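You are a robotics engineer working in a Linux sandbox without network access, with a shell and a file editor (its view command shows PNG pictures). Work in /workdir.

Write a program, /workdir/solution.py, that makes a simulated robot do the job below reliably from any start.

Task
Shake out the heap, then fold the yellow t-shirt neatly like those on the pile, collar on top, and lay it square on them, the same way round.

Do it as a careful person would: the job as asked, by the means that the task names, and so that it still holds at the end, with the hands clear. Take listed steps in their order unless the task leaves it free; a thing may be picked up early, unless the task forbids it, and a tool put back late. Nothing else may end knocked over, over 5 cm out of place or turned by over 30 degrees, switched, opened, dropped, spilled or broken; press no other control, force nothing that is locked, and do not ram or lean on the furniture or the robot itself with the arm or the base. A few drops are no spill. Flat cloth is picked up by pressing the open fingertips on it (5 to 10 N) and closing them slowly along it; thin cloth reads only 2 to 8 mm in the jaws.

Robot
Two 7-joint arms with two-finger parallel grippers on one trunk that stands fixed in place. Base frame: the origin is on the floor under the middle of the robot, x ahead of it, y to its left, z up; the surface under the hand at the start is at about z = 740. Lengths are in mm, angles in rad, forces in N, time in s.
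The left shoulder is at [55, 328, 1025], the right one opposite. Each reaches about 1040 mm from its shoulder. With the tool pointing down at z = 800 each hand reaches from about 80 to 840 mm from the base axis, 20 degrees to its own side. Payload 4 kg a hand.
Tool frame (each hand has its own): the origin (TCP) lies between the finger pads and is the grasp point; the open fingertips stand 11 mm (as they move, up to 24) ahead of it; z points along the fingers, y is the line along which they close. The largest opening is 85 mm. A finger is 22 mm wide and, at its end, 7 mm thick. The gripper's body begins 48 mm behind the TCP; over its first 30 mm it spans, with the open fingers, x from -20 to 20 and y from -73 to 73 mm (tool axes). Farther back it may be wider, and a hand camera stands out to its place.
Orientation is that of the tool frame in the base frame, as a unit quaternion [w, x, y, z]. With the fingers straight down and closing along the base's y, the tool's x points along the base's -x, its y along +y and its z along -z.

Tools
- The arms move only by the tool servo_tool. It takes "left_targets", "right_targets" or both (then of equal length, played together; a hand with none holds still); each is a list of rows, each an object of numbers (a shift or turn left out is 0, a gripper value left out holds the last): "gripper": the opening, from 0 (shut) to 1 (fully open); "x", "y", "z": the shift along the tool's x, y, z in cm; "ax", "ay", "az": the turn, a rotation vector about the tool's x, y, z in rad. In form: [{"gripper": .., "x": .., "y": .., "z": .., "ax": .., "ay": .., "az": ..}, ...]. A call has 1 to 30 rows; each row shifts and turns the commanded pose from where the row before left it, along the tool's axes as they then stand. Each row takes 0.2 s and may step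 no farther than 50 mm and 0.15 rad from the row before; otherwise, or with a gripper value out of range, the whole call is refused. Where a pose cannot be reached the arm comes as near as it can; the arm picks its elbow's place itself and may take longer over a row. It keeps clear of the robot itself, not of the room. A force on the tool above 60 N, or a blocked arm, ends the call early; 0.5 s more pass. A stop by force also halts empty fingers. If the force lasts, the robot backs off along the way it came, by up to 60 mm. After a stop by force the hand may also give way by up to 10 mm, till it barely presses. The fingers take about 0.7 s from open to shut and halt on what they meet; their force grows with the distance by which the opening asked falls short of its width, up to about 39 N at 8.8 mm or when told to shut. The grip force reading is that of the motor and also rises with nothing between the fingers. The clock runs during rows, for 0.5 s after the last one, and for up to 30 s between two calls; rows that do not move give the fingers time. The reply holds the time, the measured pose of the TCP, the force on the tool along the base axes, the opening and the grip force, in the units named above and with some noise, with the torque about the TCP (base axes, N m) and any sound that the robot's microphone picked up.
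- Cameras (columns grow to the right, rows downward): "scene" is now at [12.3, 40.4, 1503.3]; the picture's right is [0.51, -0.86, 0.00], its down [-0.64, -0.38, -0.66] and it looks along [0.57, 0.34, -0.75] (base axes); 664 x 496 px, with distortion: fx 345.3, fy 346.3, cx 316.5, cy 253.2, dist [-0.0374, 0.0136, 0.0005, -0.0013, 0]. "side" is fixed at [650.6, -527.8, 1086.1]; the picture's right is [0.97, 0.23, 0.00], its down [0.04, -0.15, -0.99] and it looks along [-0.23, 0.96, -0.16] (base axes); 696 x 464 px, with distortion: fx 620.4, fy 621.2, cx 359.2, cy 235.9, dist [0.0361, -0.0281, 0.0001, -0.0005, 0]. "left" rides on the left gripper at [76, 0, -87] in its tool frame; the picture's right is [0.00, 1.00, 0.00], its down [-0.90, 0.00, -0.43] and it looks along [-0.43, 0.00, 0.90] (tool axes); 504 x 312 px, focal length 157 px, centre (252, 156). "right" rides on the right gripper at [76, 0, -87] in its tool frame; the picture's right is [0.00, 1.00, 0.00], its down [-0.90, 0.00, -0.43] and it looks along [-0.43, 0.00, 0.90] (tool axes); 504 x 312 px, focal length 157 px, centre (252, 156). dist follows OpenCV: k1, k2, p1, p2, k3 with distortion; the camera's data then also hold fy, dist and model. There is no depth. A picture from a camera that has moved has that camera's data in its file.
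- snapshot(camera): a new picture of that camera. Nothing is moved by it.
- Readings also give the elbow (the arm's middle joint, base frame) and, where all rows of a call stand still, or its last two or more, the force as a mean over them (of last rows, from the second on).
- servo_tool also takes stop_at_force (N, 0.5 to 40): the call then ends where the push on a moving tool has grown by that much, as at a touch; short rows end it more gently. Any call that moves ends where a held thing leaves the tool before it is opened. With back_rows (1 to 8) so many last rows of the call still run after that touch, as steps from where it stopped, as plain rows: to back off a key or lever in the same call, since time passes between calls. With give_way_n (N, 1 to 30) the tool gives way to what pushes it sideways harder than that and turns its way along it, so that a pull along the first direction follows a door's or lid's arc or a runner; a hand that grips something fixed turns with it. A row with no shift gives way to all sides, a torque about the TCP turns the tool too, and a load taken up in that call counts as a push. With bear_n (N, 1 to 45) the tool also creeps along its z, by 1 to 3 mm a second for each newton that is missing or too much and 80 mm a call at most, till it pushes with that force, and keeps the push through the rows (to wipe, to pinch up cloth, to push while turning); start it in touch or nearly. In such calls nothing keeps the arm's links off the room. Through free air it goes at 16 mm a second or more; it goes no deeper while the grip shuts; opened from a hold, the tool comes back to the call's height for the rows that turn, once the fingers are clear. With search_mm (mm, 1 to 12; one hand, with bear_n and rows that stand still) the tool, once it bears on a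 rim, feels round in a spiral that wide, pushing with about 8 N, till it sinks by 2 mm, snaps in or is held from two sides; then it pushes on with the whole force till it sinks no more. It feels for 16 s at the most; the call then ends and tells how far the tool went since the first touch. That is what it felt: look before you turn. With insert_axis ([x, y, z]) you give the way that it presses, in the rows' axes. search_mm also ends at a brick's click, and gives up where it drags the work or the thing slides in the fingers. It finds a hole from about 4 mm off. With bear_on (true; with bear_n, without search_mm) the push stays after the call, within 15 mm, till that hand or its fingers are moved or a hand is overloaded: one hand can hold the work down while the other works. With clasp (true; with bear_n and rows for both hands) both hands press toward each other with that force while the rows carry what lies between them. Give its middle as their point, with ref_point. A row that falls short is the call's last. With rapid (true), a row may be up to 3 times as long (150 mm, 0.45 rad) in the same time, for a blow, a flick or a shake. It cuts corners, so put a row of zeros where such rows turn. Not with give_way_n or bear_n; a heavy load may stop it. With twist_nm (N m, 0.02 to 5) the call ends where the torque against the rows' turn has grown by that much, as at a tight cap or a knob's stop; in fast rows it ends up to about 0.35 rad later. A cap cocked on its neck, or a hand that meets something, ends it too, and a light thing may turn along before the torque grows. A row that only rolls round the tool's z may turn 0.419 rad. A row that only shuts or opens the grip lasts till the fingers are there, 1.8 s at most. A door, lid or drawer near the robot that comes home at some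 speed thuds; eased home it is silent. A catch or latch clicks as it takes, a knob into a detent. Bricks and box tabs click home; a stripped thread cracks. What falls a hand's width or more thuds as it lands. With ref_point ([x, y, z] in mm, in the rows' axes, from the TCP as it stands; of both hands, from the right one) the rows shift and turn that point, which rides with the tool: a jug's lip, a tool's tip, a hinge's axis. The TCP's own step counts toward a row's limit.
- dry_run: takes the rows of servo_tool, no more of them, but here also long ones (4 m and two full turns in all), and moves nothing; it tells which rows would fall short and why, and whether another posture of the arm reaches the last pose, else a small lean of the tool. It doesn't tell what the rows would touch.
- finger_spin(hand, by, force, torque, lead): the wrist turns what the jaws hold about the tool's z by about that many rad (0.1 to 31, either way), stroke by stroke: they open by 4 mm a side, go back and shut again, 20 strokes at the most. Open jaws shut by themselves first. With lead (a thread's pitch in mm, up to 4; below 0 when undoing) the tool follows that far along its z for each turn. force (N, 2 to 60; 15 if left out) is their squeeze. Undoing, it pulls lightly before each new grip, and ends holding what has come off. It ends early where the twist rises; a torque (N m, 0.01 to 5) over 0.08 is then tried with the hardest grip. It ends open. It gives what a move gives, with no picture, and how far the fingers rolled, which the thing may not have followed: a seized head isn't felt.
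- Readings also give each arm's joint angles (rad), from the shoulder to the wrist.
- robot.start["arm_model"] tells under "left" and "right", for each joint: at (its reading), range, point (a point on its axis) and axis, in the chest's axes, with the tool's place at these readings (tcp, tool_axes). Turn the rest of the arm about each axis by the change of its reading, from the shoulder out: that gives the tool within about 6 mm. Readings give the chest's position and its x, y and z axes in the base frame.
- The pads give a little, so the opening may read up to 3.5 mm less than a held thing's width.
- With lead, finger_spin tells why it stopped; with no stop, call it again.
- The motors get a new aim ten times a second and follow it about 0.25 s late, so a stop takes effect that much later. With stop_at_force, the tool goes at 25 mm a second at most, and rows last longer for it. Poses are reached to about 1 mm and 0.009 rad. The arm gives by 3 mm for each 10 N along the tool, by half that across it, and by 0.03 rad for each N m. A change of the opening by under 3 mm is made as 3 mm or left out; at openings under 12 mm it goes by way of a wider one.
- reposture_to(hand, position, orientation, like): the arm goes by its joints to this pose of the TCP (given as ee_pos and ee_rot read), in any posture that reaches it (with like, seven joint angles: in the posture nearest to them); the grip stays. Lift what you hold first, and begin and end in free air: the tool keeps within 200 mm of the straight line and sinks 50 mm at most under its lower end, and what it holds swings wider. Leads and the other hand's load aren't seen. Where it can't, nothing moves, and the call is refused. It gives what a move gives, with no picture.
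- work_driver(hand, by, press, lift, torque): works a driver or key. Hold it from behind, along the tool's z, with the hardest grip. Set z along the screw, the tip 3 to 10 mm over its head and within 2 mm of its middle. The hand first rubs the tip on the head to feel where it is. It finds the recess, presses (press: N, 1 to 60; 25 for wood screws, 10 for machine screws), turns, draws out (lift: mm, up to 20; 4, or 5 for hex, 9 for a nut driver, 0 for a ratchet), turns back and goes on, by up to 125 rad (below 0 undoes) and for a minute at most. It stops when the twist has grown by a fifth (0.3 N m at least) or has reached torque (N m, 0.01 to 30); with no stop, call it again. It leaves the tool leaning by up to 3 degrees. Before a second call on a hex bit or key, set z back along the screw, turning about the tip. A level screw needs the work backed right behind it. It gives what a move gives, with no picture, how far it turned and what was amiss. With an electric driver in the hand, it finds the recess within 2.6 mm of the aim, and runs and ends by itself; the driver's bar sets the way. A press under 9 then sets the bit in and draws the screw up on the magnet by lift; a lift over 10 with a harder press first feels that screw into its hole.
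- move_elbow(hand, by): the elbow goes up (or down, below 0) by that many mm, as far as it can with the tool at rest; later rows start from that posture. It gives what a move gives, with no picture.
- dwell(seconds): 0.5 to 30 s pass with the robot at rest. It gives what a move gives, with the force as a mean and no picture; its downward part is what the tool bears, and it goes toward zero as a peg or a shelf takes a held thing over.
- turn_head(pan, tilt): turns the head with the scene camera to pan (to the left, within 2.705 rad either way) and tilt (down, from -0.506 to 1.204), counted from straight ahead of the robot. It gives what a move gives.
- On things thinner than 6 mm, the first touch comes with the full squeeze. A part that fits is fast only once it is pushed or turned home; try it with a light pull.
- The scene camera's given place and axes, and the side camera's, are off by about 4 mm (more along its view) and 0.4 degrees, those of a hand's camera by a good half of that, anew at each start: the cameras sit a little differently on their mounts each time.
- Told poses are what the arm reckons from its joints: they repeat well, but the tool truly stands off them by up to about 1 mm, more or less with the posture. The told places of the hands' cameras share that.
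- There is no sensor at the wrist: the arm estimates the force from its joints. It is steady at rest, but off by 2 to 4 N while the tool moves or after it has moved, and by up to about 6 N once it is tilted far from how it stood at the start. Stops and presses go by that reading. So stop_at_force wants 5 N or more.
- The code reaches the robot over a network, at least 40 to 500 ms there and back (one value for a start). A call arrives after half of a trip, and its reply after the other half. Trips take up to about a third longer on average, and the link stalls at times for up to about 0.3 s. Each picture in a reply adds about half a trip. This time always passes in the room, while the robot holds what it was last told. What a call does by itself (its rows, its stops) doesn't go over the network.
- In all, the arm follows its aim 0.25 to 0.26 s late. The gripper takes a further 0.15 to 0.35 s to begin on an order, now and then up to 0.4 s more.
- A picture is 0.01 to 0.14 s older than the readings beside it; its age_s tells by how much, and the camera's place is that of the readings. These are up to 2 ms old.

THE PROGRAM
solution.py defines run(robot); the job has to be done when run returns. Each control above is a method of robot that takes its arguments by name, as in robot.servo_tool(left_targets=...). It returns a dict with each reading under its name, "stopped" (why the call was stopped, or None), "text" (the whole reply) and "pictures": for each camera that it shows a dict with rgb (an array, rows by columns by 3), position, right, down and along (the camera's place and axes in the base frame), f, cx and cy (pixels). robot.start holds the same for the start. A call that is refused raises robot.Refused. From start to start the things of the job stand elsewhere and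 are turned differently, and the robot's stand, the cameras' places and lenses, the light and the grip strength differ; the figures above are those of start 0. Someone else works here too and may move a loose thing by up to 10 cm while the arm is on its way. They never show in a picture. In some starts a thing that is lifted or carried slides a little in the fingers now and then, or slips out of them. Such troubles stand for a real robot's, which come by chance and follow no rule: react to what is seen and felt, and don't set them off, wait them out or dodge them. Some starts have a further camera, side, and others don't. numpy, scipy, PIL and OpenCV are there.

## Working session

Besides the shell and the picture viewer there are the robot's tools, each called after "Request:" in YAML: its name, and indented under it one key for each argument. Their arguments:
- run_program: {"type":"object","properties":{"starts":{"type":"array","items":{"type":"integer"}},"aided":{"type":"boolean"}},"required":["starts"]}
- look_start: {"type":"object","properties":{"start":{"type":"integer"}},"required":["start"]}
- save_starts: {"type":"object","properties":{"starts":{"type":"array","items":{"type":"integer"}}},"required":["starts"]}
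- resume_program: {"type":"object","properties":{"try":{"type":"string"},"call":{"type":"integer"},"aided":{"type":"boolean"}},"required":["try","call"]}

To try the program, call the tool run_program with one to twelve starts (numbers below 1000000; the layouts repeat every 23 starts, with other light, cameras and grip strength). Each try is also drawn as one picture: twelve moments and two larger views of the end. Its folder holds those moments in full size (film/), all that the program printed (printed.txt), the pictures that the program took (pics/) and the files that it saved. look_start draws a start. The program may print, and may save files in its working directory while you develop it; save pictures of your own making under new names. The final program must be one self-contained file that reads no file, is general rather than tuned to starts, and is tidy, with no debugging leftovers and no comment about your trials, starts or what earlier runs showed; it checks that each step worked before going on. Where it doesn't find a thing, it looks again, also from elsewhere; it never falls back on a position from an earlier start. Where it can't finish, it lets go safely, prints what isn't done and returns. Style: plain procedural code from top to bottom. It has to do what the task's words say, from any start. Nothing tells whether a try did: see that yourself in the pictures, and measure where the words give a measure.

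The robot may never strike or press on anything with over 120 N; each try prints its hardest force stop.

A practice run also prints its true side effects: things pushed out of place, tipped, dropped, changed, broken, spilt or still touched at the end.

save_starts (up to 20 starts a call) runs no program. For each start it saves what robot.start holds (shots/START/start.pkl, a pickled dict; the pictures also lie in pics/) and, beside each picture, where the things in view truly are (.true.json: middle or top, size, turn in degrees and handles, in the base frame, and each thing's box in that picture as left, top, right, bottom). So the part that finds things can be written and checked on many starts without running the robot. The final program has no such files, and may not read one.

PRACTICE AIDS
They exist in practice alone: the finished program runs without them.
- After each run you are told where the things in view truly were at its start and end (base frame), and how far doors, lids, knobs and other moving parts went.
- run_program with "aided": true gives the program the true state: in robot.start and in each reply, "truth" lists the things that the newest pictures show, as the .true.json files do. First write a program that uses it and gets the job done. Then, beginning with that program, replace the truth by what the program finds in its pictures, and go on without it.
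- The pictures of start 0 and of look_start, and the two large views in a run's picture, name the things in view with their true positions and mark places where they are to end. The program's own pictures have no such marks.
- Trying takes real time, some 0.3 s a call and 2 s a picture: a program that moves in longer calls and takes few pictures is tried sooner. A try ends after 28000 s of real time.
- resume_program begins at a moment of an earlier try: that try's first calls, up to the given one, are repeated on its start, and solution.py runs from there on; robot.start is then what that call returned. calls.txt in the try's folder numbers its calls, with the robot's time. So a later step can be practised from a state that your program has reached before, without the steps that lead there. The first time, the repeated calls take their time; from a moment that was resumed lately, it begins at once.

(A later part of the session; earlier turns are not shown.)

```bash
cd /workdir/dev && sed -n 420,900p src.py
```

```text
def shirt_in(pictures, height=4.0):
    """The largest yellow patch that is not the pile."""
    yellow, pile = yellow_in(top_view(pictures, height)), room["pile"]
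    corners = np.array([pile["middle"] + a * (pile["length"] / 2 + 25) * pile["along"]
                        + b * (pile["width"] / 2 + 25) * left_of(pile["along"]) for a in (-1, 1) for b in (-1, 1)])
    free = np.ones(yellow.shape, np.uint8)
    for picture in pictures:
        eye = np.asarray(picture["position"])
        stretch = (eye[2] - room["table"]) / (eye[2] - room["table"] - pile["height"])
        shadow = (np.vstack([corners, eye[:2] + stretch * (corners - eye[:2])]) - GRID[0, 0]) / CELL
        cv2.fillConvexPoly(free, cv2.convexHull(shadow[:, ::-1].astype(np.int32)), 0)
    patches = patches_in(yellow & (free > 0))
    if not patches:
        raise Setback("the shirt is not to be seen")
    return patches[0]


def survey(robot, around, height=4.0, also=()):
    """The shirt as both hand cameras see it from above the given points."""
    x, y = (np.min(around, axis=0) + np.max(around, axis=0)) / 2
    y = np.clip(y, -300, 174)
    return shirt_in(look_down(robot, {hand: (x, y + 110 * SIDE[hand]) for hand in HANDS}) + list(also), height)


def table_edge(colours):
    """x of the table's near edge: where its even, pale top ends."""
    profile = np.median(colours[:, np.abs(GRID[0, :, 1] + 50) < 150], axis=1).min(axis=1)
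    xs = GRID[:, 0, 0]
    off = (profile < 0.7 * np.median(profile[(xs > 420) & (xs < 520)])) & (xs < 450)
    return xs[off].max() if off.any() else xs[0]


def pile_in(pictures, height):
    """The patch that is a full rectangle with the emblem on it, and its box; None if there is none."""
    colours = top_view(pictures, height)
    for patch in patches_in(yellow_in(colours)):
        emblem = emblem_of(patch)
        if emblem is not None and 25000 < patch["area"] < 70000:
            box = box_of(patch, -lettering_side(colours, patch, emblem))
            if box["fill"] > 0.82:
                return dict(box, emblem=emblem)
    return None


def measure_pile(robot, spot, height):
    """The pile as the right hand's camera sees it from above; its rounded edges lie a little under its top."""
    pile = pile_in(look_down(robot, {"right": spot + [0, 30]}), height - 11)
    return pile and dict(pile, height=height)


def find_pile(robot):
    """Find the pile with the head camera, feel its height and measure it."""
    for pan in (0.0, -0.5, 0.5):
        now.update(robot.turn_head(pan=pan, tilt=0.9))
        rough = pile_in([take(robot, "scene")], 30.0)
        if rough:
            break
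    now.update(robot.turn_head(pan=0.0, tilt=0.9))
    pile = rough and measure_pile(robot, rough["middle"], height_at(robot, rough["middle"], 100) - room["table"])
    if not pile:
        raise Setback("the pile is not to be seen")
    room["pile"] = pile
    room["middle"] = np.array([max(510.0, room["edge"] + 255), np.clip(pile["middle"][1] + 420, 50, 100)])


# ---------------------------------------------------------------- getting ready

def ready_arms(robot):
    """Bring the hands apart and away from the wall, and the arms into their easy posture."""
    inward = [400, min(tip("left")[1], 330) - 80, 1060]
    move(robot, {"left": [(inward,)], "right": [([400, -330, 1060], pointing_down(PI / 2))]})
    settle_arm(robot, "left", np.array([440.0, 240.0, 1050.0]))
    settle_arm(robot, "right", PARKING["right"])


def learn_table(robot):
    """Find the table's near edge, and feel its height at a free place."""
    now.update(robot.turn_head(pan=0.0, tilt=0.9))
    colours = top_view([take(robot, "scene")], 0.0)
    room["edge"] = table_edge(colours)
    clearance = ndimage.distance_transform_edt(~yellow_in(colours)) * CELL
    free = GRID[(clearance > 130) & (GRID[..., 0] > room["edge"] + 100)]
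    room["table"] = height_at(robot, free[np.argmin(np.linalg.norm(free - [450, -150], axis=1))], 20)
    park(robot)


# ---------------------------------------------------------------- shaking out

def corners_of(patch):
    """Pointed places of the outline, each with the way from it into the cloth."""
    hull = cv2.convexHull(patch["outline"].astype(np.float32))
    corners = []
    for point in cv2.approxPolyDP(hull, 7, True)[:, 0].astype(float):
        near = patch["cells"][np.linalg.norm(patch["cells"] - point, axis=1) < 45]
        corners.append((point, unit(near.mean(0) - point)))
    return corners


def corner_spot(hand, corner):
    """How a hand takes a corner: closing along the way into the cloth, with the wrist at ease."""
    point, inward = corner
    easy = (angle_of(point - SHOULDER[hand][:2]) - SIDE[hand] * PI / 2) / 2
    yaw = min((angle_of(inward) + k * PI / 2 for k in (-1, 1)), key=lambda a: abs(wrap(a - easy)))
    return point + 5 * inward, inward, pointing_down(yaw)


def rim_line(patch, origin, along, out, first, last):
    """Offset and slope of the patch's edge on the out side, between two distances along."""
    local = (patch["cells"] - origin) @ np.array([along, out]).T
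    marks = np.array([(at, local[np.abs(local[:, 0] - at) < 3, 1].max(initial=-999)) for at in np.arange(first, last, 8.0)])
    i, j = np.triu_indices(len(marks), len(marks) // 3)
    slope = np.median((marks[j, 1] - marks[i, 1]) / (marks[j, 0] - marks[i, 0]))
    return np.median(marks[:, 1] - slope * marks[:, 0]), slope


def hem_of(patch):
    """Middle of the hem and the way from it to the collar, where it lies open with both corners."""
    corners = [point for point, _ in corners_of(patch)]
    best, hem = 0.86, None
    for a in corners:
        for b in corners:
            half = np.linalg.norm(b - a) / 2
            if not 0.85 < 2 * half / HEM_WIDTH < 1.1:
                continue
            middle, across = (a + b) / 2, unit(b - a)
            axes = np.array([across, left_of(across)])
            u, v = np.linspace(14 - half, half - 14, 30), np.linspace(20, 130, 15)
            inside = [np.column_stack([u, 0 * u + 22])] + [np.column_stack([0 * v + s * (half - 18), v]) for s in (-1, 1)]
            outside = [np.column_stack([u, 0 * u - 22])] + [np.column_stack([0 * v + s * (half + 22), v]) for s in (-1, 1)]
            score = covered(patch, middle + np.vstack(inside) @ axes) - covered(patch, middle + np.vstack(outside) @ axes)
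            score += half / 1e4
            if score > best:
                best, hem = score, {"middle": middle, "up": left_of(across), "half": half}
    return hem


def lay_strip(robot, hand):
    """Lift the shirt by one hand, shake it and draw it out along the table."""
    x, y = room["middle"]
    s, R = SIDE[hand], pointing_down(0.0)
    move(robot, {hand: [(above(tip(hand), max(220, tip(hand)[2] - room["table"])),), (above([x, y + 80 * s], 640), R)]})
    shake(robot, [hand], heading(PI / 2))
    move(robot, {hand: [(above([x, y + s * dy], height), R) for dy, height in ((-190, 530), (30, 280), (250, 50), (290, 25))]})


def spread(robot):
    """Lift the shirt by the two ends in the hands, pull it wide, shake it and lay it down."""
    middle, half, facing = pair_now()
    grips = {hand: tilted(pointing_down(0.0), [0, -SIDE[hand]], 0.35) for hand in HANDS}
    x, y = room["middle"]
    high = np.array([x, min(y, 30)])
    lift = pair_way([((middle + high) / 2, 300, facing / 2, (0.2, 0)), (high, 500, 0, (0.4, 0))], half, grips)
    move(robot, {hand: [(above(tip(hand), 100),)] + lift[hand] for hand in HANDS})
    half = max(half, min(taut_half(take(robot, "scene")), SLEEVE_SPAN / 2) - 12)
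    move(robot, pair_way([(high, 500, 0, (0.4, 0))], half, grips))
    shake(robot, HANDS, heading(0))
    lay = [(high + [dx, 0], height, 0, (tilt, 0))
           for dx, height, tilt in ((230, 380, 0.4), (70, 230, 0.2), (-120, 40, 0), (-160, 25, 0))]
    move(robot, pair_way(lay, half, grips))
    withdraw(robot)


def taut_half(picture):
    """Half the length of the cloth's top edge as it sags between the hands."""
    line = np.linspace(tip("left"), tip("right"), 9)
    drops = np.arange(0.0, 250.0, 3.0)
    yellow = yellow_in(picture["rgb"].astype(np.float32)).astype(float)
    for point in line[1:-1]:
        seen = ndimage.map_coordinates(yellow, pixels_of(picture, point - np.outer(drops, UP))[::-1], order=0) > 0
        point[2] -= drops[np.argmax(seen)]
    return np.linalg.norm(np.diff(line, axis=0), axis=1).sum() / 2


def handy_corners(shirt):
    """The corners that a hand can take without meeting the wall or the pile."""
    pile = room["pile"]
    axes, room_needed = np.array([pile["along"], left_of(pile["along"])]), np.array([pile["length"], pile["width"]]) / 2 + 55
    corners = [c for c in corners_of(shirt) if c[0][1] < 400 and (np.abs(axes @ (c[0] - pile["middle"])) > room_needed).any()]
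    return corners or [min(corners_of(shirt), key=lambda c: np.linalg.norm(c[0] - room["middle"]))]


def open_heap(robot, shirt, choice):
    """Go from end to end of the hanging shirt till the hands hold two far ends, then spread it."""
    handy = unit([300, 0] - shirt["middle"])
    corners = sorted(handy_corners(shirt),
                     key=lambda c: -np.linalg.norm(c[0] - shirt["middle"]) - 0.7 * (c[0] - shirt["middle"]) @ handy)
    first = corners[choice % len(corners)]
    hand = "left" if first[0][1] > 0 else "right"
    park(robot, [OTHER[hand]])
    pinch(robot, {hand: corner_spot(hand, first)})
    for regrips_left in (2, 1, 0):
        lay_strip(robot, hand)
        free, held = OTHER[hand], tip(hand)[:2]
        strip = shirt_in(look_down(robot, {free: room["middle"] + [0, 10 * SIDE[free]]}, 420))
        end = max(handy_corners(strip), key=lambda c: np.linalg.norm(c[0] - held))
        wide = np.linalg.norm(end[0] - held) > 0.8 * SLEEVE_SPAN or not regrips_left
        if not wide:
            release(robot, {hand: heading(SIDE[hand] * PI / 2)})
            park(robot, [hand])
        pinch(robot, {free: corner_spot(free, end)})
        if wide:
            return spread(robot)
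        hand = free


def sleeve_ends(shirt):
    """Spots for both hands on a shirt that was spread slantwise: the end that hung lowest and the one opposite."""
    corners = handy_corners(shirt)
    lowest = max(corners, key=lambda c: c[0][0])
    opposite = max(corners, key=lambda c: np.linalg.norm(c[0] - lowest[0]))
    ends = sorted((lowest, opposite), key=lambda c: -c[0][1])
    if np.linalg.norm(lowest[0] - opposite[0]) < 0.75 * SLEEVE_SPAN or ends[0][0][1] - ends[1][0][1] < 150:
        return None
    return {hand: corner_spot(hand, end) for hand, end in zip(HANDS, ends)}


def shows_emblem(picture):
    """Whether the shirt, hanging from its hem, turns its chest to the camera."""
    top = np.linspace(tip("left"), tip("right"), 61)[18:43]
    chest = top[:, None] - np.arange(240.0, 340.0, 4.0)[:, None] * UP
    yellow = yellow_in(picture["rgb"].astype(np.float32)).astype(float)
    return ndimage.map_coordinates(yellow, pixels_of(picture, chest)[::-1], order=0).mean() < 0.85


def lay_by_hem(robot, hem):
    """Hang the shirt from its hem corners, shake it and lay it out on its front with the hem to the left."""
    facing = angle_of(hem["up"] if hem["up"][0] > 0 else -hem["up"])
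    grips = {hand: pointing_down(-SIDE[hand] * (PI / 2 - 0.2)) for hand in HANDS}
    pinch(robot, {hand: (hem["middle"] + SIDE[hand] * (hem["half"] - 16) * left_of(heading(facing)), hem["up"],
                         turned(facing * UP) @ grips[hand]) for hand in HANDS})
    middle, half, facing = pair_now()
    centre, level = room["middle"], (0, 0)
    lift = [(middle + 30 * hem["up"], 110, facing, level), ((middle + 120 * hem["up"] + centre) / 2, 330, 0.8 * facing, level),
            (centre, 540, 0, (0.5, 0))]
    move(robot, pair_way(lift, half, grips))
    shake(robot, HANDS, heading(0), drop=0)
    facing = PI / 2 if shows_emblem(take(robot, "scene")) else -PI / 2
    lay = [(centre + [0, -100], 480, facing / 2, (0.28, -0.28))]
    lay += [(centre + [0, dy], height, facing, (0, -tilt))
            for dy, height, tilt in ((-230, 440, 0.5), (-190, 370, 0.5), (-20, 215, 0.2), (140, 35, 0), (175, 8, 0), (185, 6, 0))]
    move(robot, pair_way(lay[:2], half + 2, grips))
    move(robot, pair_way(lay[2:], half + 2, grips))
    release(robot, {hand: heading(PI / 2) for hand in HANDS}, 50)


def frame_points(shirt, frame):
    """The shirt's cells as distances from its middle line and from its hem."""
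    return ((shirt["cells"] - frame["origin"]) @ np.array([left_of(frame["up"]), frame["up"]]).T).T


def middle_line(shirt, origin, up, first, last):
    """The frame midway between the shirt's sides, as they run between two distances from the hem."""
    (far, far_slope), (near, near_slope) = (rim_line(shirt, origin, up, s * left_of(up), first, last) for s in (1, -1))
    return {"origin": origin + (far - near) / 2 * left_of(up), "up": unit(up + (far_slope - near_slope) / 2 * left_of(up)),
            "widths": far + near + (far_slope + near_slope) * np.array([first, last])}


def flat_frame(shirt, hem):
    """The frame of a shirt that lies open on its front with the hem to the left, else None."""
    if hem is None or emblem_of(shirt) is not None or hem["up"][1] > -0.9:
        return None
    frame = middle_line(shirt, hem["middle"], hem["up"], 30, 210)
    u, v = frame_points(shirt, frame)
    lies_open = (v.max() > 0.94 * SHIRT_LENGTH and frame["widths"].min() > 0.9 * HEM_WIDTH
                 and abs(u[v > v.max() - 35].mean()) < 20 and min(u[v > 320].max(), -u[v > 320].min()) > 0.48 * HEM_WIDTH)
    return frame if lies_open and np.linalg.norm(shirt["middle"] - room["middle"]) < 110 else None


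def smooth_sleeves(robot, shirt, frame):
    """Stroke out the sleeves that have flopped onto the back; returns the shirt as it then lies."""
    u, _ = frame_points(shirt, frame)
    flopped = [side for side in (1, -1) if (side * u).max() < 0.46 * SLEEVE_SPAN]
    for side in flopped:
        stroke = [(110, 322, 70), (110, 322, 6), (170, 312, 5), (235, 300, 5), (255, 296, 12), (255, 296, 80)]
        move(robot, {"right": [(above(frame["origin"] + side * out * left_of(frame["up"]) + up * frame["up"], height),
                                pointing_down(PI / 2), 0) for out, up, height in stroke]}, step=25)
    return survey(robot, shirt["outline"]) if flopped else shirt


def shake_out(robot):
    """Work on the shirt till it lies open on its front; returns it and its frame."""
    done = []
    while len(done) < 12:
        if done[-1:] == ["hem"]:
            shirt = survey(robot, [room["middle"]])
        else:
            park(robot)
            overview = take(robot, "scene")
            shirt = survey(robot, shirt_in([overview], 15.0)["outline"], also=[overview])
        hem = hem_of(shirt)
        frame = flat_frame(shirt, hem)
        if frame:
            shirt = smooth_sleeves(robot, shirt, frame)
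            hem = hem_of(shirt)
            frame = flat_frame(shirt, hem)
        if frame:
            return shirt, frame
        if hem and done[-2:] != ["hem", "hem"]:
            done.append("hem")
            lay_by_hem(robot, hem)
        elif done[-1:] == ["heap"] and sleeve_ends(shirt):
            done.append("sleeves")
            pinch(robot, sleeve_ends(shirt))
            spread(robot)
        else:
            open_heap(robot, shirt, done.count("heap") // 2)
            done.append("heap")
    raise Setback("the shirt does not come to lie open")


# ---------------------------------------------------------------- folding

def swing_over(robot, folds):
    """Carry held edges in half circles over their creases; folds gives each hand (end point, its height, way of travel)."""
    ways = {}
    for hand, (end, rest, way) in folds.items():
        start, R = tip(hand)[:2], rotation(hand)
        radius = np.linalg.norm(end - start) / 2
        lean = np.arcsin(-R[:2, 2] @ way)
        ways[hand] = [(above(start + (end - start) * (1 - np.cos(t)) / 2, 8 + (rest - 8) * t / PI + 0.85 * radius * np.sin(t)),
                       tilted(R, -way, (0.6 - lean) * max(0.0, 1.4 * t / PI - 0.4))) for t in np.linspace(0, PI, 11)[1:]]
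    move(robot, ways)
    release(robot, {hand: fold[2] for hand, fold in folds.items()})


def fold_side(robot, shirt, frame, side):
    """Fold one side with its sleeve onto the back: side 1 is the far one."""
    origin, up = frame["origin"], frame["up"]
    out, crease = side * left_of(up), room["pile"]["width"] / 2
    u, v = frame_points(shirt, frame)
    u = side * u
    seam = u[v < 80].max()
    hem_corner, cuff = v[(u > seam - 45) & (u < seam - 15)].min() + 24, v[(v > 200) & (u > u[v > 200].max() - 28)].mean()
    spots, folds = {}, {}
    for hand, at, rest in (("left", hem_corner, 16), ("right", cuff, 17 if side > 0 else 22)):
        edge = np.percentile(u[np.abs(v - at) < 10], 99)
        spots[hand] = (origin + at * up + edge * out, -out, pointing_down(angle_of(SIDE[hand] * up)))
        folds[hand] = (origin + at * up + (2 * crease - edge + BITE + FOLD_LOSS) * out, rest, -out)
    pinch(robot, spots)
    swing_over(robot, folds)
    shirt = survey(robot, shirt["outline"], 8.0)
    lower = middle_line(shirt, origin, up, 30, 210)
    offset, slope = rim_line(shirt, origin, up, out, 30, 370)
    u, v = frame_points(shirt, frame)
    width = crease + (frame["widths"] / 2 if side > 0 else crease)
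    if np.abs(lower["widths"] - width).max() > 24 or (side * u - offset - slope * v).max() > 16:
        raise Setback("a side fold is not straight")
    return shirt


def fold_in_half(robot, shirt, frame):
    """Fold the hem up onto the back of the shoulders."""
    lower, upper = (middle_line(shirt, frame["origin"], frame["up"], *part) for part in ((20, 180), (220, 385)))
    up, length = upper["up"], frame_points(shirt, upper)[1].max()
    crease = length - room["pile"]["length"] + 5
    spots, folds = {}, {}
    for hand in HANDS:
        out, offset = SIDE[hand] * left_of(lower["up"]), max(lower["widths"][0] / 2 - 28, 55)
        line = lower["origin"] + offset * out
        edge = -rim_line(shirt, line, out, -lower["up"], -20, 21)[0]
        spots[hand] = (line + edge * lower["up"], lower["up"], tilted(pointing_down(angle_of(out)), -out, 0.15))
        end = upper["origin"] + SIDE[hand] * offset * left_of(up) + (2 * crease - edge - BITE - 2 * FOLD_LOSS) * up
        folds[hand] = (end, 26, up)
    pinch(robot, spots, 1.4, BITE + 3)
    swing_over(robot, folds)
    move(robot, {hand: [(tip(hand) + np.append(SIDE[hand] * (40 * left_of(up) - 70 * up), 50),)] for hand in HANDS})
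    shirt = survey(robot, [upper["origin"] + 0.75 * length * up], 14.0)
    box = box_of(shirt, up)
    if abs(box["width"] - room["pile"]["width"] - 6) > 22 or abs(box["length"] - room["pile"]["length"]) > 22 or box["fill"] < 0.87:
        raise Setback("the folded shirt is not the size of those on the pile")
    return shirt


def lay_on_pile(robot, shirt, frame):
    """Hang the folded shirt from its crease, turn it and lay it on the pile from the collar end back."""
    box, pile = box_of(shirt, frame["up"]), room["pile"]
    up, half = box["along"], max(box["width"] / 2 - 30, 60)
    grips = {"left": tilted(pointing_down(-PI / 2), [0, -1], 0.35), "right": pointing_down(-PI / 2)}
    spots = {}
    for hand in HANDS:
        line = box["middle"] + SIDE[hand] * half * left_of(-up)
        edge = line - rim_line(shirt, line, left_of(up), -up, -20, 21)[0] * up
        spots[hand] = (edge, up, turned(angle_of(-up) * UP) @ grips[hand])
    settle_arm(robot, "right", above(box["middle"] + [20, -130], 220), 0.0, -0.9)
    pinch(robot, spots, 2.8, BITE + 8)
    carry(robot, box, grips)


def carry(robot, box, grips):
    """Lift the folded shirt by its crease, turn it and lay it on the pile from the collar end back.

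    The hands tilt differently, which keeps the wrists apart.
    """
    pile, up = room["pile"], box["along"]
    middle, half, facing = pair_now()
    top, hang = pile["height"], box["length"] - 26
    goal = angle_of(pile["along"]) - wrap(facing - angle_of(-up))
    ahead = heading(goal)
    lifted, end = middle + 70 * up, pile["middle"] - (box["length"] / 2 - 24) * pile["along"]
    over = end + hang * ahead
    lift = [(middle + 15 * up, 70, facing), (middle + 50 * up, 170, facing), (lifted, top + hang + 30, facing - 0.3)]
    turn = [(0.8 * lifted + 0.2 * over, top + hang + 50, 0.35 * facing + 0.65 * goal)]
    lay = [(end + out * hang * ahead, top + 18 + height * hang, goal)
           for out, height in ((1.0, 1.08), (1.0, 0.88), (0.8, 0.78), (0.5, 0.6), (0.25, 0.36), (0.08, 0.13), (0, 0))]
    forward = np.clip((end[0] - 360) / WRIST_TO_TIP, -0.15, 0.4)
    for stations, tilts, step in ((lift, ((0, -0.35), (0, 0.25)), 40), (turn, ((0, -0.25), (0.1, 0.15)), 40),
                                  (lay, ((forward, 0), (forward, 0)), 30)):
        move(robot, {hand: pair_way([station + (tilt,) for station in stations], half, grips)[hand]
                     for hand, tilt in zip(HANDS, tilts)}, step=step)
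    release(robot, {hand: -ahead for hand in HANDS}, 40)


def lies_neatly(robot):
    """Whether the top of the pile, seen from above, is the shirt as it should lie."""
    pile = room["pile"]
    top = measure_pile(robot, pile["middle"], pile["height"] + 22)
    if not top:
        return False
    axes = np.array([pile["along"], left_of(pile["along"])])
    excess = np.array([top["length"] - pile["length"], top["width"] - pile["width"]])
    edges = np.abs(axes @ (top["middle"] - pile["middle"])) + np.abs(excess) / 2
    return (edges.max() < 20 and np.abs(excess).max() < 24 and top["along"] @ pile["along"] > np.cos(0.13) and top["fill"] > 0.87
            and abs((top["emblem"] - top["middle"]) @ left_of(top["along"])) < 18)


def run(robot):
    now.update(robot.start)
    room["table"] = 740.0
    ready_arms(robot)
    learn_table(robot)
    find_pile(robot)
    for _ in range(2):
        try:
            shirt, frame = shake_out(robot)
            for side in (1, -1):
                shirt = fold_side(robot, shirt, frame, side)
            shirt = fold_in_half(robot, shirt, frame)
            lay_on_pile(robot, shirt, frame)
            let_go(robot)
            lies_neatly(robot)
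            return
        except (Setback, robot.Refused) as trouble:
            print("Setback:", trouble)
            let_go(robot)
```

```bash
cd /workdir/dev && ls; cat mk.sh; cat dbg.py; cat ed.py; cat sum.sh; cat fit.py; ls /workdir /workdir/runs 2>/dev/null | tail -40
```

```text
arms.py
col.py
colmin.py
dbg.py
ed.py
fit.py
hi.py
kin.py
lib0.py
m_left0.png
m_left1.png
m_right0.png
m_right1.png
m_scene0.png
m_scene1.png
maps.py
mk.sh
mont.py
o.png
o2.png
pics.py
src.py
src_013.py
stage.py
sum.sh
t1.py
t2.py
t3.py
t4.py
tr.py
util.py
x_carry.py
#!/bin/bash
cd /workdir; cat dev/src.py $2 > solution.py; sed "s/@LIMIT@/${1:-400}/" dev/dbg.py >> solution.py; python3 -c "import solution"; date


# ======== development wrapper
import time as _time, pickle as _pickle
_T0=_time.time(); _N=[0]; _LAST={}; _LOG=[]; _LIMIT=float("@LIMIT@")
import builtins as _b, traceback as _tb
def print(*a):
    with open("dbg.txt","a") as f: _b.print(*a,file=f)
np.set_printoptions(precision=1,suppress=True,linewidth=200)
def _short(x):
    if isinstance(x,dict):
        if "mask" in x: return f"patch(area={x['area']:.0f},mid={x['middle']})"
        if "rgb" in x: return "pic"
        return "{"+", ".join(f"{k}:{_short(v)}" for k,v in x.items())+"}"
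    if isinstance(x,np.ndarray):
        if x.shape==(2,) and abs(np.linalg.norm(x)-1)<1e-3: return f"<{np.degrees(angle_of(x)):.1f}>"
        return str(x) if x.size<5 else "arr"
    if isinstance(x,(list,tuple)): return "["+", ".join(map(_short,x))+"]"
    if isinstance(x,float): return f"{x:.2f}"
    return str(x) if isinstance(x,(int,str,np.bool_,type(None))) else ""
def _img(name):
    cv2.imwrite(name,np.ascontiguousarray(_LAST["im"][::-1,::-1,::-1]))
def _px(p): return (int((p[1]+900)/CELL),int((p[0]-100)/CELL))
def _trace(name,enter=False):
    f=globals()[name]
    def g(*a,**k):
        if enter: print(f"[{now['time_s']:.0f}s {_time.time()-_T0:.0f}r #{len(_LOG)}] {name}",_short(a[1:]))
        if name=="pinch" and "im" in _LAST:
            for e,i,R in a[1].values(): cv2.line(_LAST["im"],_px(e),_px(e+27*i),(255,0,0),2)
            _img(_LAST["name"])
        r=f(*a,**k)
        if name=="top_view": _LAST["im"]=r.clip(0,255).astype(np.uint8); return r
        if name in("shirt_in","pile_in"):
            if name=="shirt_in":
                for p in r["outline"][::3]: _LAST["im"][_px(p)[::-1]]=(0,0,255)
            _N[0]+=1; _LAST["name"]=f"map{_N[0]:02d}_{now['time_s']:.0f}s_{name[:4]}{len(a[0])}.jpg"; _img(_LAST["name"])
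        if name=="pinch": print("     ",{h:(now[h+"_opening"],now[h+"_finger_force"]) for h in a[1]})
        if not enter: print("    ",name,"->",_short(r))
        return r
    globals()[name]=g
for _n in "top_view shirt_in pile_in hem_of flat_frame box_of table_edge taut_half middle_line height_at shows_emblem lies_neatly".split(): _trace(_n)
for _n in "pinch lay_strip spread open_heap lay_by_hem fold_side fold_in_half lay_on_pile carry smooth_sleeves let_go".split(): _trace(_n,True)
class _Stop(BaseException): pass
class _Proxy:
    def __init__(s,r): s.r=r; s.start=r.start; s.Refused=r.Refused; s.last=None
    def __getattr__(s,n):
        def g(**k):
            if now["time_s"]>_LIMIT: raise _Stop()
            r=getattr(s.r,n)(**k)
            _LOG.append((n,k,{a:b for a,b in r.items() if a!="pictures"}))
            ex=[l for l in r["text"].split("\n") if not l.startswith(("left_","right_","chest","head","time_s","taken","stops so far")) and "allow a turn" not in l]
            if ex: print("      !",len(_LOG),n,ex)
            if n=="snapshot":
                for t in r.get("truth",[]):
                    if t["name"]=="yellow t-shirt":
                        x=str({a:np.array(t[a]).astype(int).tolist() if a!="lies_open" else t[a] for a in("own_corners","neck","top_z","lies_open")})
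                        if x!=s.last: print("      truth",x)
                        s.last=x
            return r
        return g
_run=run
def run(robot):
    p=_Proxy(robot)
    try:
        _run(p)
        if "pile" in room:
            m=room["pile"]["middle"]
            move(p,{"right":[(above(m+[0,300],200),pointing_down(PI/2)),(above(m+[0,230],30),tilted(pointing_down(PI/2-0.0),[0,-1],0.0))]}); take(p,"right")
            move(p,{"right":[(above(m+[0,300],200),)]}); park(p)
    except _Stop: print("STOPPED by dev limit")
    except Exception: print(_tb.format_exc())
    finally:
        _pickle.dump(_LOG,open("log.pkl","wb"))
        print("room",_short(room),"max elbow y",max(l[2]["left_elbow"][1] for l in _LOG if "left_elbow" in l[2]),"real",round(_time.time()-_T0))
class Ed:
    def __init__(s,f='/workdir/dev/src.py'): s.f=f; s.s=open(f).read()
    def rep(s,a,b):
        assert s.s.count(a)==1,(s.s.count(a),a)
        s.s=s.s.replace(a,b)
    def swap(s,first,nxt,new):
        a=s.s.index(first); b=s.s.index(nxt,a+1) if nxt else len(s.s)
        s.s=s.s[:a]+new+s.s[b:]
    def save(s): open(s.f,'w').write(s.s)
#!/bin/bash
# compact per-start story
cd /workdir/runs
for d in $(ls -d $1_start* | sort -V); do echo "== $d"; grep -E "^\[|Setback|^ +!|Error|Not done|Done|not done" $d/dbg.txt | grep -v "pinch\|learn_room\|as much as was asked" | sed -E 's/^\[([0-9]+)s [0-9]+r #([0-9]+)\] ([a-z_]+).*/\3@\1#\2/; s/^ +//; s/out of reach, approached as far as the arm can/OOR/; s/; the commanded pose is now the measured one//' | cut -c1-${2:-170} | tr '\n' ' '; echo; done
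import pickle,glob,numpy as np,sys
from scipy.spatial.transform import Rotation as Rot
np.set_printoptions(precision=2,suppress=True,linewidth=200)
S0=pickle.load(open('/workdir/shots/0/start.pkl','rb'))
M={h:{k:np.array(v,float) for k,v in S0['arm_model'][h].items()} for h in('left','right')}
CH=np.array(S0['chest position'])
def skew(a): return np.array([[0,-a[2],a[1]],[a[2],0,-a[0]],[-a[1],a[0],0]])
for m in M.values():
    m['axis']/=np.linalg.norm(m['axis'],axis=1)[:,None]; m['K']=[skew(a) for a in m['axis']]; m['K2']=[k@k for k in m['K']]
I=np.eye(3)
def fk(h,q):
    m=M[h]; R=I; t=np.zeros(3); P=np.zeros((7,3)); A=np.zeros((7,3))
    d=q-m['at']; s=np.sin(d); c=1-np.cos(d)
    for i in range(7):
        p=m['point'][i]; P[i]=R@p+t; A[i]=R@m['axis'][i]
        Ri=I+s[i]*m['K'][i]+c[i]*m['K2'][i]; t=t+R@(p-Ri@p); R=R@Ri
    p=R@m['tcp']+t
    J=np.vstack([np.cross(A,p-P).T/1000,A.T])
    return p+CH,R@m['tool_axes'].T,J,P+CH
def rv(R):
    v=np.array([R[2,1]-R[1,2],R[0,2]-R[2,0],R[1,0]-R[0,1]])/2; s=np.linalg.norm(v)
    return v*(np.arctan2(s,(np.trace(R)-1)/2)/s) if s>1e-9 else v
def sim(h,q,rows,W=np.ones(7),post=None,sub=2):
    q=np.array(q,float); p,R,_,_=fk(h,q); out=[]
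    for r in rows:
        sh=np.array([r.get(k,0) for k in 'xyz'])*10; tv=np.array([r.get(k,0) for k in('ax','ay','az')])
        dR=Rot.from_rotvec(tv/sub).as_matrix(); dp=R@sh/sub
        for _ in range(sub):
            p=p+dp; R=R@dR
            for it in range(2):
                a,b,J,P=fk(h,q); e=np.r_[(p-a)/1000,rv(R@b.T)]
                Jp=(W[:,None]*J.T)@np.linalg.inv((J*W)@J.T+1e-5*np.eye(6))
                dq=Jp@e
                if post is not None and it==0: g=post(q); dq+=g-Jp@(J@g)
                q=q+dq
        out.append(q)
    return np.array(out)
def data(pats):
    D=[]
    for pat in pats:
      for d in sorted(glob.glob(f'/workdir/runs/{pat}')):
        L=pickle.load(open(d+'/log.pkl','rb')); prev=None
        for i,(n,k,r) in enumerate(L):
            if n=='snapshot': continue
            if n=='servo_tool' and prev and i>2 and not r['stopped'] and 'out of reach' not in r['text']:
                for h in('left','right'):
                    if h+'_targets' in k: D.append((d[-11:],i+1,h,np.array(prev[h+'_joint angles']),k[h+'_targets'],np.array(r[h+'_joint angles'])))
            prev=r
    return D
if __name__=='__main__':
    D=data(['018_start14','013_start1'])
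    for d,i,h,q0,rows,q1 in D:
        Q=sim(h,q0,rows); e=fk(h,Q[-1])[3][3]-fk(h,q1)[3][3]
        if np.linalg.norm(e)>15: print(d,i,h,len(rows),'err',e.round(),'q3',q0[2],Q[-1][2].round(2),q1[2],'q',q1)
    print(len(D))
012_start12
012_start17
012_start2
012_start9
013_start0
013_start1
013_start10
013_start12
013_start17
013_start2
013_start3
013_start4
013_start5
013_start6
013_start7
013_start9
014_start0
014_start2
014_start4
014_start6
014_start9
015_start0
015_start2
015_start4
015_start6
016_start2
017_start0
017_start2
018_start10
018_start11
018_start13
018_start14
018_start15
018_start16
018_start17
018_start18
018_start2
018_start3
018_start7
018_start8
```

```bash
cd /workdir/runs && cut -c1-260 018_start14/dbg.txt; ls 018_start14 018_start14/film | head -80
```

```text
      truth {'own_corners': [[589, 473, 741], [608, 403, 741], [516, 332, 741], [673, 462, 741]], 'neck': [596, 309, 745], 'top_z': 851, 'lies_open': 0.21}
     table_edge -> 188.00
      ! 7 servo_tool ["stopped in row 8 (right hand): the force on the tool changed by as much as was asked; the commanded pose now lies on the row's line, as far along as the tool got"]
     height_at -> 739.80
     box_of -> {middle:[ 392.9 -399.7], along:<18.4>, length:213.87, width:193.00, fill:0.95}
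     pile_in -> {middle:[ 392.9 -399.7], along:<18.4>, length:213.87, width:193.00, fill:0.95, emblem:[ 393.3 -407. ]}
      ! 14 servo_tool ["stopped in row 17 (right hand): the force on the tool changed by as much as was asked; the commanded pose now lies on the row's line, as far along as the tool got"]
     height_at -> 780.80
     box_of -> {middle:[ 400.7 -403.1], along:<19.4>, length:215.94, width:181.08, fill:0.94}
     pile_in -> {middle:[ 400.7 -403.1], along:<19.4>, length:215.94, width:181.08, fill:0.94, emblem:[ 395.2 -403.9]}
     shirt_in -> patch(area=32188,mid=[607.8 397.7])
     shirt_in -> patch(area=29204,mid=[605.4 400.6])
     hem_of -> None
     flat_frame -> None
[52s 65r #22] open_heap [patch(area=29204,mid=[605.4 400.6]), 0]
[57s 68r #23] pinch [{left:[[506.9 331.1], <12.8>, arr]}]
      {'left': (2.5, 29.8)}
[62s 115r #25] lay_strip [left]
      truth {'own_corners': [[477, -31, 741], [532, 92, 741], [515, 333, 758], [482, -99, 741]], 'neck': [474, 132, 741], 'top_z': 787, 'lies_open': 0.39}
     shirt_in -> patch(area=36664,mid=[525.5  47. ])
[81s 328r #30] pinch [{right:[[ 477.4 -103.2], <73.5>, arr]}]
      {'right': (4.0, 30.1)}
[89s 418r #32] spread []
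      truth {'own_corners': [[522, -134, 949], [543, 158, 935], [516, 232, 1235], [516, -179, 1238]], 'neck': [493, 35, 1115], 'top_z': 1258, 'lies_open': 0.24}
     taut_half -> 211.86
      truth {'own_corners': [[644, -136, 755], [651, 173, 749], [362, 235, 743], [349, -186, 746]], 'neck': [418, 38, 741], 'top_z': 773, 'lies_open': 0.75}
     shirt_in -> patch(area=102384,mid=[474.2  21.1])
     shirt_in -> patch(area=109276,mid=[484.2  23.8])
     hem_of -> {middle:[649.  21.], up:<179.6>, half:151.00}
     flat_frame -> None
[114s 628r #43] lay_by_hem [{middle:[649.  21.], up:<179.6>, half:151.00}]
[114s 628r #43] pinch [{left:[[649.9 156. ], <179.6>, arr], right:[[ 648.1 -114. ], <179.6>, arr]}]
      {'left': (3.6, 7.5), 'right': (2.5, 29.7)}
      truth {'own_corners': [[498, -99, 1293], [504, 195, 1286], [468, 212, 962], [466, -112, 937]], 'neck': [453, 58, 872], 'top_z': 1298, 'lies_open': 0.24}
     shows_emblem -> False
      truth {'own_corners': [[353, 266, 750], [661, 271, 753], [653, -51, 749], [279, -80, 744]], 'neck': [521, -159, 742], 'top_z': 765, 'lies_open': 0.96}
     shirt_in -> patch(area=141728,mid=[508.2  56.8])
     hem_of -> {middle:[513. 266.], up:<-90.0>, half:155.00}
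     middle_line -> {origin:[513.6 266. ], up:<-89.4>, widths:[321.3 313.6]}
     flat_frame -> {origin:[513.6 266. ], up:<-89.4>, widths:[321.3 313.6]}
[143s 900r #54] smooth_sleeves [patch(area=141728,mid=[508.2  56.8]), {origin:[513.6 266. ], up:<-89.4>, widths:[321.3 313.6]}]
      truth {'own_corners': [[361, 247, 750], [666, 275, 753], [790, -36, 745], [309, -90, 744]], 'neck': [561, -157, 742], 'top_z': 756, 'lies_open': 0.99}
     shirt_in -> patch(area=146248,mid=[540.7  49.6])
     hem_of -> {middle:[521. 259.], up:<-85.9>, half:153.39}
     middle_line -> {origin:[518.  258.8], up:<-83.8>, widths:[317.2 318. ]}
     flat_frame -> {origin:[518.  258.8], up:<-83.8>, widths:[317.2 318. ]}
[153s 951r #58] fold_side [patch(area=146248,mid=[540.7  49.6]), {origin:[518.  258.8], up:<-83.8>, widths:[317.2 318. ]}, 1]
[153s 951r #58] pinch [{left:[[675.7 253.3], <-173.8>, arr], right:[[798.3 -24.8], <-173.8>, arr]}]
      {'left': (3.2, 8.3), 'right': (2.9, 5.3)}
      truth {'own_corners': [[365, 248, 751], [558, 256, 762], [519, -60, 763], [313, -92, 744]], 'neck': [566, -158, 742], 'top_z': 772, 'lies_open': 0.77}
     shirt_in -> patch(area=110916,mid=[502.2  49.5])
     middle_line -> {origin:[489.9 255.7], up:<-83.6>, widths:[248.  249.4]}
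[171s 1072r #65] fold_side [patch(area=110916,mid=[502.2  49.5]), {origin:[518.  258.8], up:<-83.8>, widths:[317.2 318. ]}, -1]
[171s 1072r #65] pinch [{left:[[370.3 224.6], <6.2>, arr], right:[[315.2 -71.2], <6.2>, arr]}]
      {'left': (4.0, 4.3), 'right': (4.0, 4.4)}
      truth {'own_corners': [[474, 262, 755], [555, 256, 762], [514, -58, 757], [591, -57, 770]], 'neck': [559, -158, 742], 'top_z': 772, 'lies_open': 0.54}
     shirt_in -> patch(area=77212,mid=[539.5  58.8])
     middle_line -> {origin:[517.8 258.8], up:<-83.5>, widths:[182.9 183.9]}
[186s 1182r #72] fold_in_half [patch(area=77212,mid=[539.5  58.8]), {origin:[518.  258.8], up:<-83.8>, widths:[317.2 318. ]}]
     middle_line -> {origin:[516.8 258.7], up:<-82.8>, widths:[182.3 184.9]}
     middle_line -> {origin:[519.3 258.9], up:<-84.0>, widths:[182.1 180.9]}
[186s 1182r #72] pinch [{left:[[578.8 271.4], <-82.8>, arr], right:[[452.6 263.1], <-82.8>, arr]}, 1.40, 30.00]
      {'left': (3.2, 5.9), 'right': (2.9, 29.0)}
      truth {'own_corners': [[519, -156, 748], [608, -134, 759], [510, -50, 754], [591, -48, 757]], 'neck': [554, -150, 742], 'top_z': 790, 'lies_open': 0.27}
     shirt_in -> patch(area=37740,mid=[549.  -43.8])
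     box_of -> {middle:[549.6 -45.7], along:<-80.8>, length:214.23, width:187.45, fill:0.94}
[207s 1291r #80] lay_on_pile [patch(area=37740,mid=[549.  -43.8]), {origin:[518.  258.8], up:<-83.8>, widths:[317.2 318. ]}]
     box_of -> {middle:[549.6 -45.7], along:<-80.8>, length:214.23, width:187.45, fill:0.94}
[214s 1297r #81] pinch [{left:[[469.8  48.3], <-80.8>, arr], right:[[596.4  64.4], <-80.8>, arr]}, 2.80, 35.00]
      {'left': (7.2, 27.1), 'right': (7.2, 15.0)}
[222s 1346r #83] carry [{middle:[549.6 -45.7], along:<-80.8>, length:214.23, width:187.45, fill:0.94}, {left:arr, right:arr}]
[235s 1476r #87] let_go []
      truth {'own_corners': [[433, -296, 784], [467, -420, 792], [381, -351, 793], [423, -416, 801]], 'neck': [472, -347, 784], 'top_z': 817, 'lies_open': 0.29}
     box_of -> {middle:[ 386.4 -396.2], along:<25.2>, length:228.55, width:197.87, fill:0.92}
     pile_in -> {middle:[ 386.4 -396.2], along:<25.2>, length:228.55, width:197.87, fill:0.92, emblem:[ 382.2 -390.4]}
     lies_neatly -> True
room {table:739.80, edge:188.00, pile:{middle:[ 400.7 -403.1], along:<19.4>, length:215.94, width:181.08, fill:0.94, emblem:[ 395.2 -403.9], height:41.00}, middle:[510.  50.]} max elbow y 387.2 real 1505
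018_start14:
calls.txt
dbg.txt
film
film.png
log.pkl
map01_34s_pile1.jpg
map02_46s_pile1.jpg
map03_48s_shir1.jpg
map04_52s_shir3.jpg
map05_81s_shir1.jpg
map06_111s_shir1.jpg
map07_114s_shir3.jpg
map08_143s_shir2.jpg
map09_153s_shir2.jpg
map10_171s_shir2.jpg
map11_186s_shir2.jpg
map12_207s_shir2.jpg
map13_254s_pile1.jpg
pics
printed.txt
solution.py

018_start14/film:
00_0s.png
01_23s.png
02_34s.png
03_49s.png
04_72s.png
05_92s.png
06_112s.png
07_127s.png
08_153s.png
09_186s.png
10_227s.png
11_264s.png
```

```bash
cd /workdir/dev && ./sum.sh 018 120; grep -h shows_emblem ../runs/018*/dbg.txt | sort | uniq -c; cat hi.py; cat col.py; cat x_carry.py
```

```text
== 018_start2
open_heap@55#22 lay_strip@66#25 spread@95#32 lay_by_hem@122#43 ! 49 servo_tool ['left hand OOR: row 15 (row 15: the arm would meet the other arm; short by 7.0 mm and 0.035 rad)'] Setback: the left hand fell short of its goal let_go@143#49 ! 50 servo_tool ['left hand OOR: row 1 (row 1: the arm would meet the other arm; short by 23.0 mm and 0.0 rad)'] raise Setback(f"the {hand} hand fell short of its goal") <run_path>.Setback: the left hand fell short of its goal raise Setback(f"the {hand} hand fell short of its goal") <run_path>.Setback: the left hand fell short of its goal 
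== 018_start3
open_heap@47#22 lay_strip@56#25 spread@83#32 lay_by_hem@106#43 ! 49 servo_tool ['left hand OOR: row 16 (row 16: the arm would meet the other arm; short by 20.0 mm and 0.087 rad)'] Setback: the left hand fell short of its goal let_go@123#49 ! 50 servo_tool ['left hand OOR: row 1 (row 1: the arm would meet the other arm; short by 14.0 mm and 0.0 rad)'] raise Setback(f"the {hand} hand fell short of its goal") <run_path>.Setback: the left hand fell short of its goal raise Setback(f"the {hand} hand fell short of its goal") <run_path>.Setback: the left hand fell short of its goal 
== 018_start7
open_heap@54#22 lay_strip@64#25 lay_strip@97#34 spread@123#41 spread@160#54 lay_by_hem@186#65 lay_by_hem@216#76 open_heap@249#87 lay_strip@258#90 spread@285#97 spread@316#110 
== 018_start8
open_heap@47#22 lay_strip@55#25 spread@82#32 lay_by_hem@107#43 ! 49 servo_tool ['left hand OOR: row 16 (row 16: the arm would meet the other arm; short by 24.0 mm and 0.087 rad)'] Setback: the left hand fell short of its goal let_go@124#49 ! 50 servo_tool ['left hand OOR: row 1 (row 1: the arm would meet the other arm; short by 23.0 mm and 0.0 rad)'] raise Setback(f"the {hand} hand fell short of its goal") <run_path>.Setback: the left hand fell short of its goal raise Setback(f"the {hand} hand fell short of its goal") <run_path>.Setback: the left hand fell short of its goal 
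== 018_start10
open_heap@48#22 lay_strip@57#25 spread@81#32 lay_by_hem@104#43 ! 49 servo_tool ['left hand OOR: row 15 (row 15: the arm would meet the other arm; short by 4.0 mm and 0.017 rad)'] Setback: the left hand fell short of its goal let_go@122#49 ! 50 servo_tool ['right hand OOR: row 4 (row 4: the arm would meet the other arm; short by 18.0 mm and 0.035 rad)'] raise Setback(f"the {hand} hand fell short of its goal") <run_path>.Setback: the left hand fell short of its goal raise Setback(f"the {hand} hand fell short of its goal") <run_path>.Setback: the left hand fell short of its goal 
== 018_start11
open_heap@45#22 lay_strip@54#25 spread@79#32 lay_by_hem@103#43 ! 49 servo_tool ['left hand OOR: row 16 (row 16: the arm would meet the other arm; short by 20.0 mm and 0.087 rad)'] Setback: the left hand fell short of its goal let_go@121#49 ! 50 servo_tool ['left hand OOR: row 1 (row 1: the arm would meet the other arm; short by 24.0 mm and 0.0 rad)'] raise Setback(f"the {hand} hand fell short of its goal") <run_path>.Setback: the left hand fell short of its goal raise Setback(f"the {hand} hand fell short of its goal") <run_path>.Setback: the left hand fell short of its goal 
== 018_start13
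open_heap@50#22 lay_strip@60#25 spread@87#32 lay_by_hem@112#43 ! 49 servo_tool ['left hand OOR: row 16 (row 16: the arm would meet the other arm; short by 28.0 mm and 0.122 rad)'] Setback: the left hand fell short of its goal let_go@131#49 ! 50 servo_tool ['left hand OOR: row 1 (row 1: the arm would meet the other arm; short by 23.0 mm and 0.0 rad)'] raise Setback(f"the {hand} hand fell short of its goal") <run_path>.Setback: the left hand fell short of its goal raise Setback(f"the {hand} hand fell short of its goal") <run_path>.Setback: the left hand fell short of its goal 
== 018_start14
open_heap@52#22 lay_strip@62#25 spread@89#32 lay_by_hem@114#43 smooth_sleeves@143#54 fold_side@153#58 fold_side@171#65 fold_in_half@186#72 lay_on_pile@207#80 carry@222#83 let_go@235#87 
== 018_start15
open_heap@45#22 lay_strip@54#25 spread@80#32 lay_by_hem@103#43 ! 49 servo_tool ['left hand OOR: row 16 (row 16: the arm would meet the other arm; short by 27.0 mm and 0.105 rad)'] Setback: the left hand fell short of its goal let_go@119#49 ! 50 servo_tool ['left hand OOR: row 1 (row 1: the arm would meet the other arm; short by 21.0 mm and 0.0 rad)'] raise Setback(f"the {hand} hand fell short of its goal") <run_path>.Setback: the left hand fell short of its goal raise Setback(f"the {hand} hand fell short of its goal") <run_path>.Setback: the left hand fell short of its goal 
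== 018_start16
open_heap@46#22 lay_strip@56#25 spread@81#32 spread@109#45 lay_by_hem@135#56 ! 62 servo_tool ['left hand OOR: row 16 (row 16: the arm would meet the other arm; short by 19.0 mm and 0.07 rad)'] lay_by_hem@161#67 open_heap@189#78 lay_strip@195#81 spread@223#88 lay_by_hem@247#99 lay_by_hem@273#110 Setback: the fingers did not get hold of the cloth let_go@285#114 lay_by_hem@304#122 ! 128 servo_tool ['left hand OOR: row 16 (row 16: the arm would meet the other arm; short by 26.0 mm and 0.105 rad)'] Setback: the left hand fell short of its goal let_go@323#128 
== 018_start17
open_heap@46#22 lay_strip@55#25 spread@80#32 spread@110#45 lay_by_hem@133#56 ! 62 servo_tool ['left hand OOR: row 16 (row 16: the arm would meet the other arm; short by 18.0 mm and 0.07 rad)'] lay_by_hem@158#67 ! 68 servo_tool ['the left upper arm leant on something, up to 65 N', 'hardest press of base, trunk or arm so far: 63 N' Setback: stopped in row 10 (left hand): the arm was blocked (upper arm on something outside) let_go@162#68 ! 69 servo_tool ['the left upper arm leant on something, up to 59 N', 'hardest press of base, trunk or arm so far: 63 N' raise Setback(now["stopped"]) <run_path>.Setback: stopped in row 10 (left hand): the arm was blocked (upper arm on something outside) raise Setback(now["stopped"]) <run_path>.Setback: stopped in row 5 (left hand): the arm was blocked (upper arm on something outside) 
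== 018_start18
open_heap@55#22 lay_strip@67#25 spread@97#32 lay_by_hem@122#43 ! 49 servo_tool ['left hand OOR: row 15 (row 15: the arm would meet the other arm; short by 4.0 mm and 0.017 rad)'] Setback: the left hand fell short of its goal let_go@142#49 ! 50 servo_tool ['right hand OOR: row 5 (row 5: the arm would meet the other arm; short by 17.0 mm and 0.035 rad)'] raise Setback(f"the {hand} hand fell short of its goal") <run_path>.Setback: the left hand fell short of its goal raise Setback(f"the {hand} hand fell short of its goal") <run_path>.Setback: the left hand fell short of its goal 
      4      shows_emblem -> False
     12      shows_emblem -> True
from util import *
import glob,re,pickle
def pics_at(d,call):
    """files of the snapshots made in the calls just up to `call`"""
    L=pickle.load(open(d+'/log.pkl','rb'))
    fs=[f for f in sorted(glob.glob(d+'/pics/*.png')) if '/000_' not in f]
    idx=[i+1 for i,l in enumerate(L) if l[0]=='snapshot']
    assert len(idx)==len(fs),(len(idx),len(fs))
    return [f for i,f in zip(idx,fs) if i<=call]
if __name__=='__main__':
    ims=[]
    for s,c in ((10,51),(10,60),(10,69),(12,51),(12,60),(4,51),(1,51),(9,51)):
        f=pics_at(f'/workdir/runs/013_start{s}',c)[-1]; p=load(f); x,y=p['position'][:2]
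        im=top(p,750,x-270,x+270,y-140,y+130,0.7); cv2.putText(im,f'{s} {c}',(3,14),0,0.5,(255,0,0)); ims.append(im)
    save('o.png',tile(ims[:4],4))
from kin import *
import glob,sys
np.set_printoptions(precision=2,suppress=True,linewidth=220)
def parts(h,q):
    p,R,pts=fk(h,q)
    sh,el,wr=pts[1],pts[3],pts[5]
    z=R[:,2]
    L=lambda a,b:np.linspace(a,b,25)
    return dict(upper=L(sh,el),fore=L(el,wr),wrist=L(wr,p-150*z),palm=L(p-150*z,p-70*z),cam=L(p+R@[76,0,-87],p+R@[76,0,-120]),fing=L(p-70*z,p+20*z))
def dists(ql,qr):
    A,B=parts('left',ql),parts('right',qr); D={}
    for a in A:
        for b in B:
            d=np.linalg.norm(A[a][:,None]-B[b],axis=2); i,j=np.unravel_index(d.argmin(),d.shape); D[a,b]=(d.min(),i,j)
    return D
RAD=dict(upper=50,fore=48,wrist=45,palm=45,cam=30,fing=20)
if __name__=='__main__':
  for d in sorted(glob.glob(f'/workdir/runs/{sys.argv[1]}*')):
    L=pickle.load(open(d+'/log.pkl','rb'))
    for i,(n,k,r) in enumerate(L):
        if 'would meet' in r['text'] and not 'would meet' in L[i-1][2]['text']:
            D=dists(r['left_joint angles'],r['right_joint angles'])
            o=sorted(D,key=lambda k:D[k][0]-RAD[k[0]]-RAD[k[1]])[:4]
            print(d[-3:],i+1,np.array(r['left_ee_pos']).astype(int),np.array(r['right_ee_pos']).astype(int),' '.join(f"{a}{D[a,b][1]}-{b}{D[a,b][2]}:{D[a,b][0]:.0f}" for a,b in o))


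def run(robot):
    now.update(robot.start)
    room["table"] = 740.0
    seed = int(abs(robot.start["right_ee_pos"][0]*10+robot.start["left_ee_pos"][1]*1000))
    rng = np.random.default_rng(seed)
    ready_arms(robot)
    room["table"] = 752.0
    global holds
    piles=[(396,-510,-14),(450,-356,10),(449,-498,22),(409,-478,17),(390,-400,-20),(380,-380,20),(600,-530,-20)]
    for i in range(len(piles))[int(robot.start["left_ee_pos"][1]==342.3)::2]:
        x,y,a=piles[i]
        room["pile"]=dict(middle=np.array([x,y],float),along=heading(np.radians(a)),length=215,width=181,height=42)
        room["middle"]=np.array([max(510,x+rng.uniform(-20,60)), np.clip(y + 420, 50, 100)])
        up=heading(-PI/2+rng.uniform(-.08,.12))
        box=dict(middle=room["middle"]+[rng.uniform(-10,30),-113],along=up,length=216,width=185)
        print("CASE",piles[i],_short(box))
        try:
            park(robot)
            xx,yy=box["middle"]
            move(robot,{h:[(above([xx,yy+SIDE[h]*186],259),pointing_down(-SIDE[h]*PI/2))] for h in HANDS})
            grips = {"left": tilted(pointing_down(-PI / 2), [0, -1], 0.35), "right": pointing_down(-PI / 2)}
            holds=lambda h: True
            settle_arm(robot, "right", above(box["middle"] + [20, -130], 220), 0.0, -0.9)
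            pinch(robot,{h:(box["middle"]+SIDE[h]*60*left_of(-up)-108*up,up,turned(angle_of(-up)*UP)@grips[h]) for h in HANDS},2.8,35)
            carry(robot,box,grips)
        except Setback as e: print("Setback",e)
        holds=lambda h: False
        try: let_go(robot)
        except Exception as e: print("Setback let_go",e)
    del room["pile"]
```

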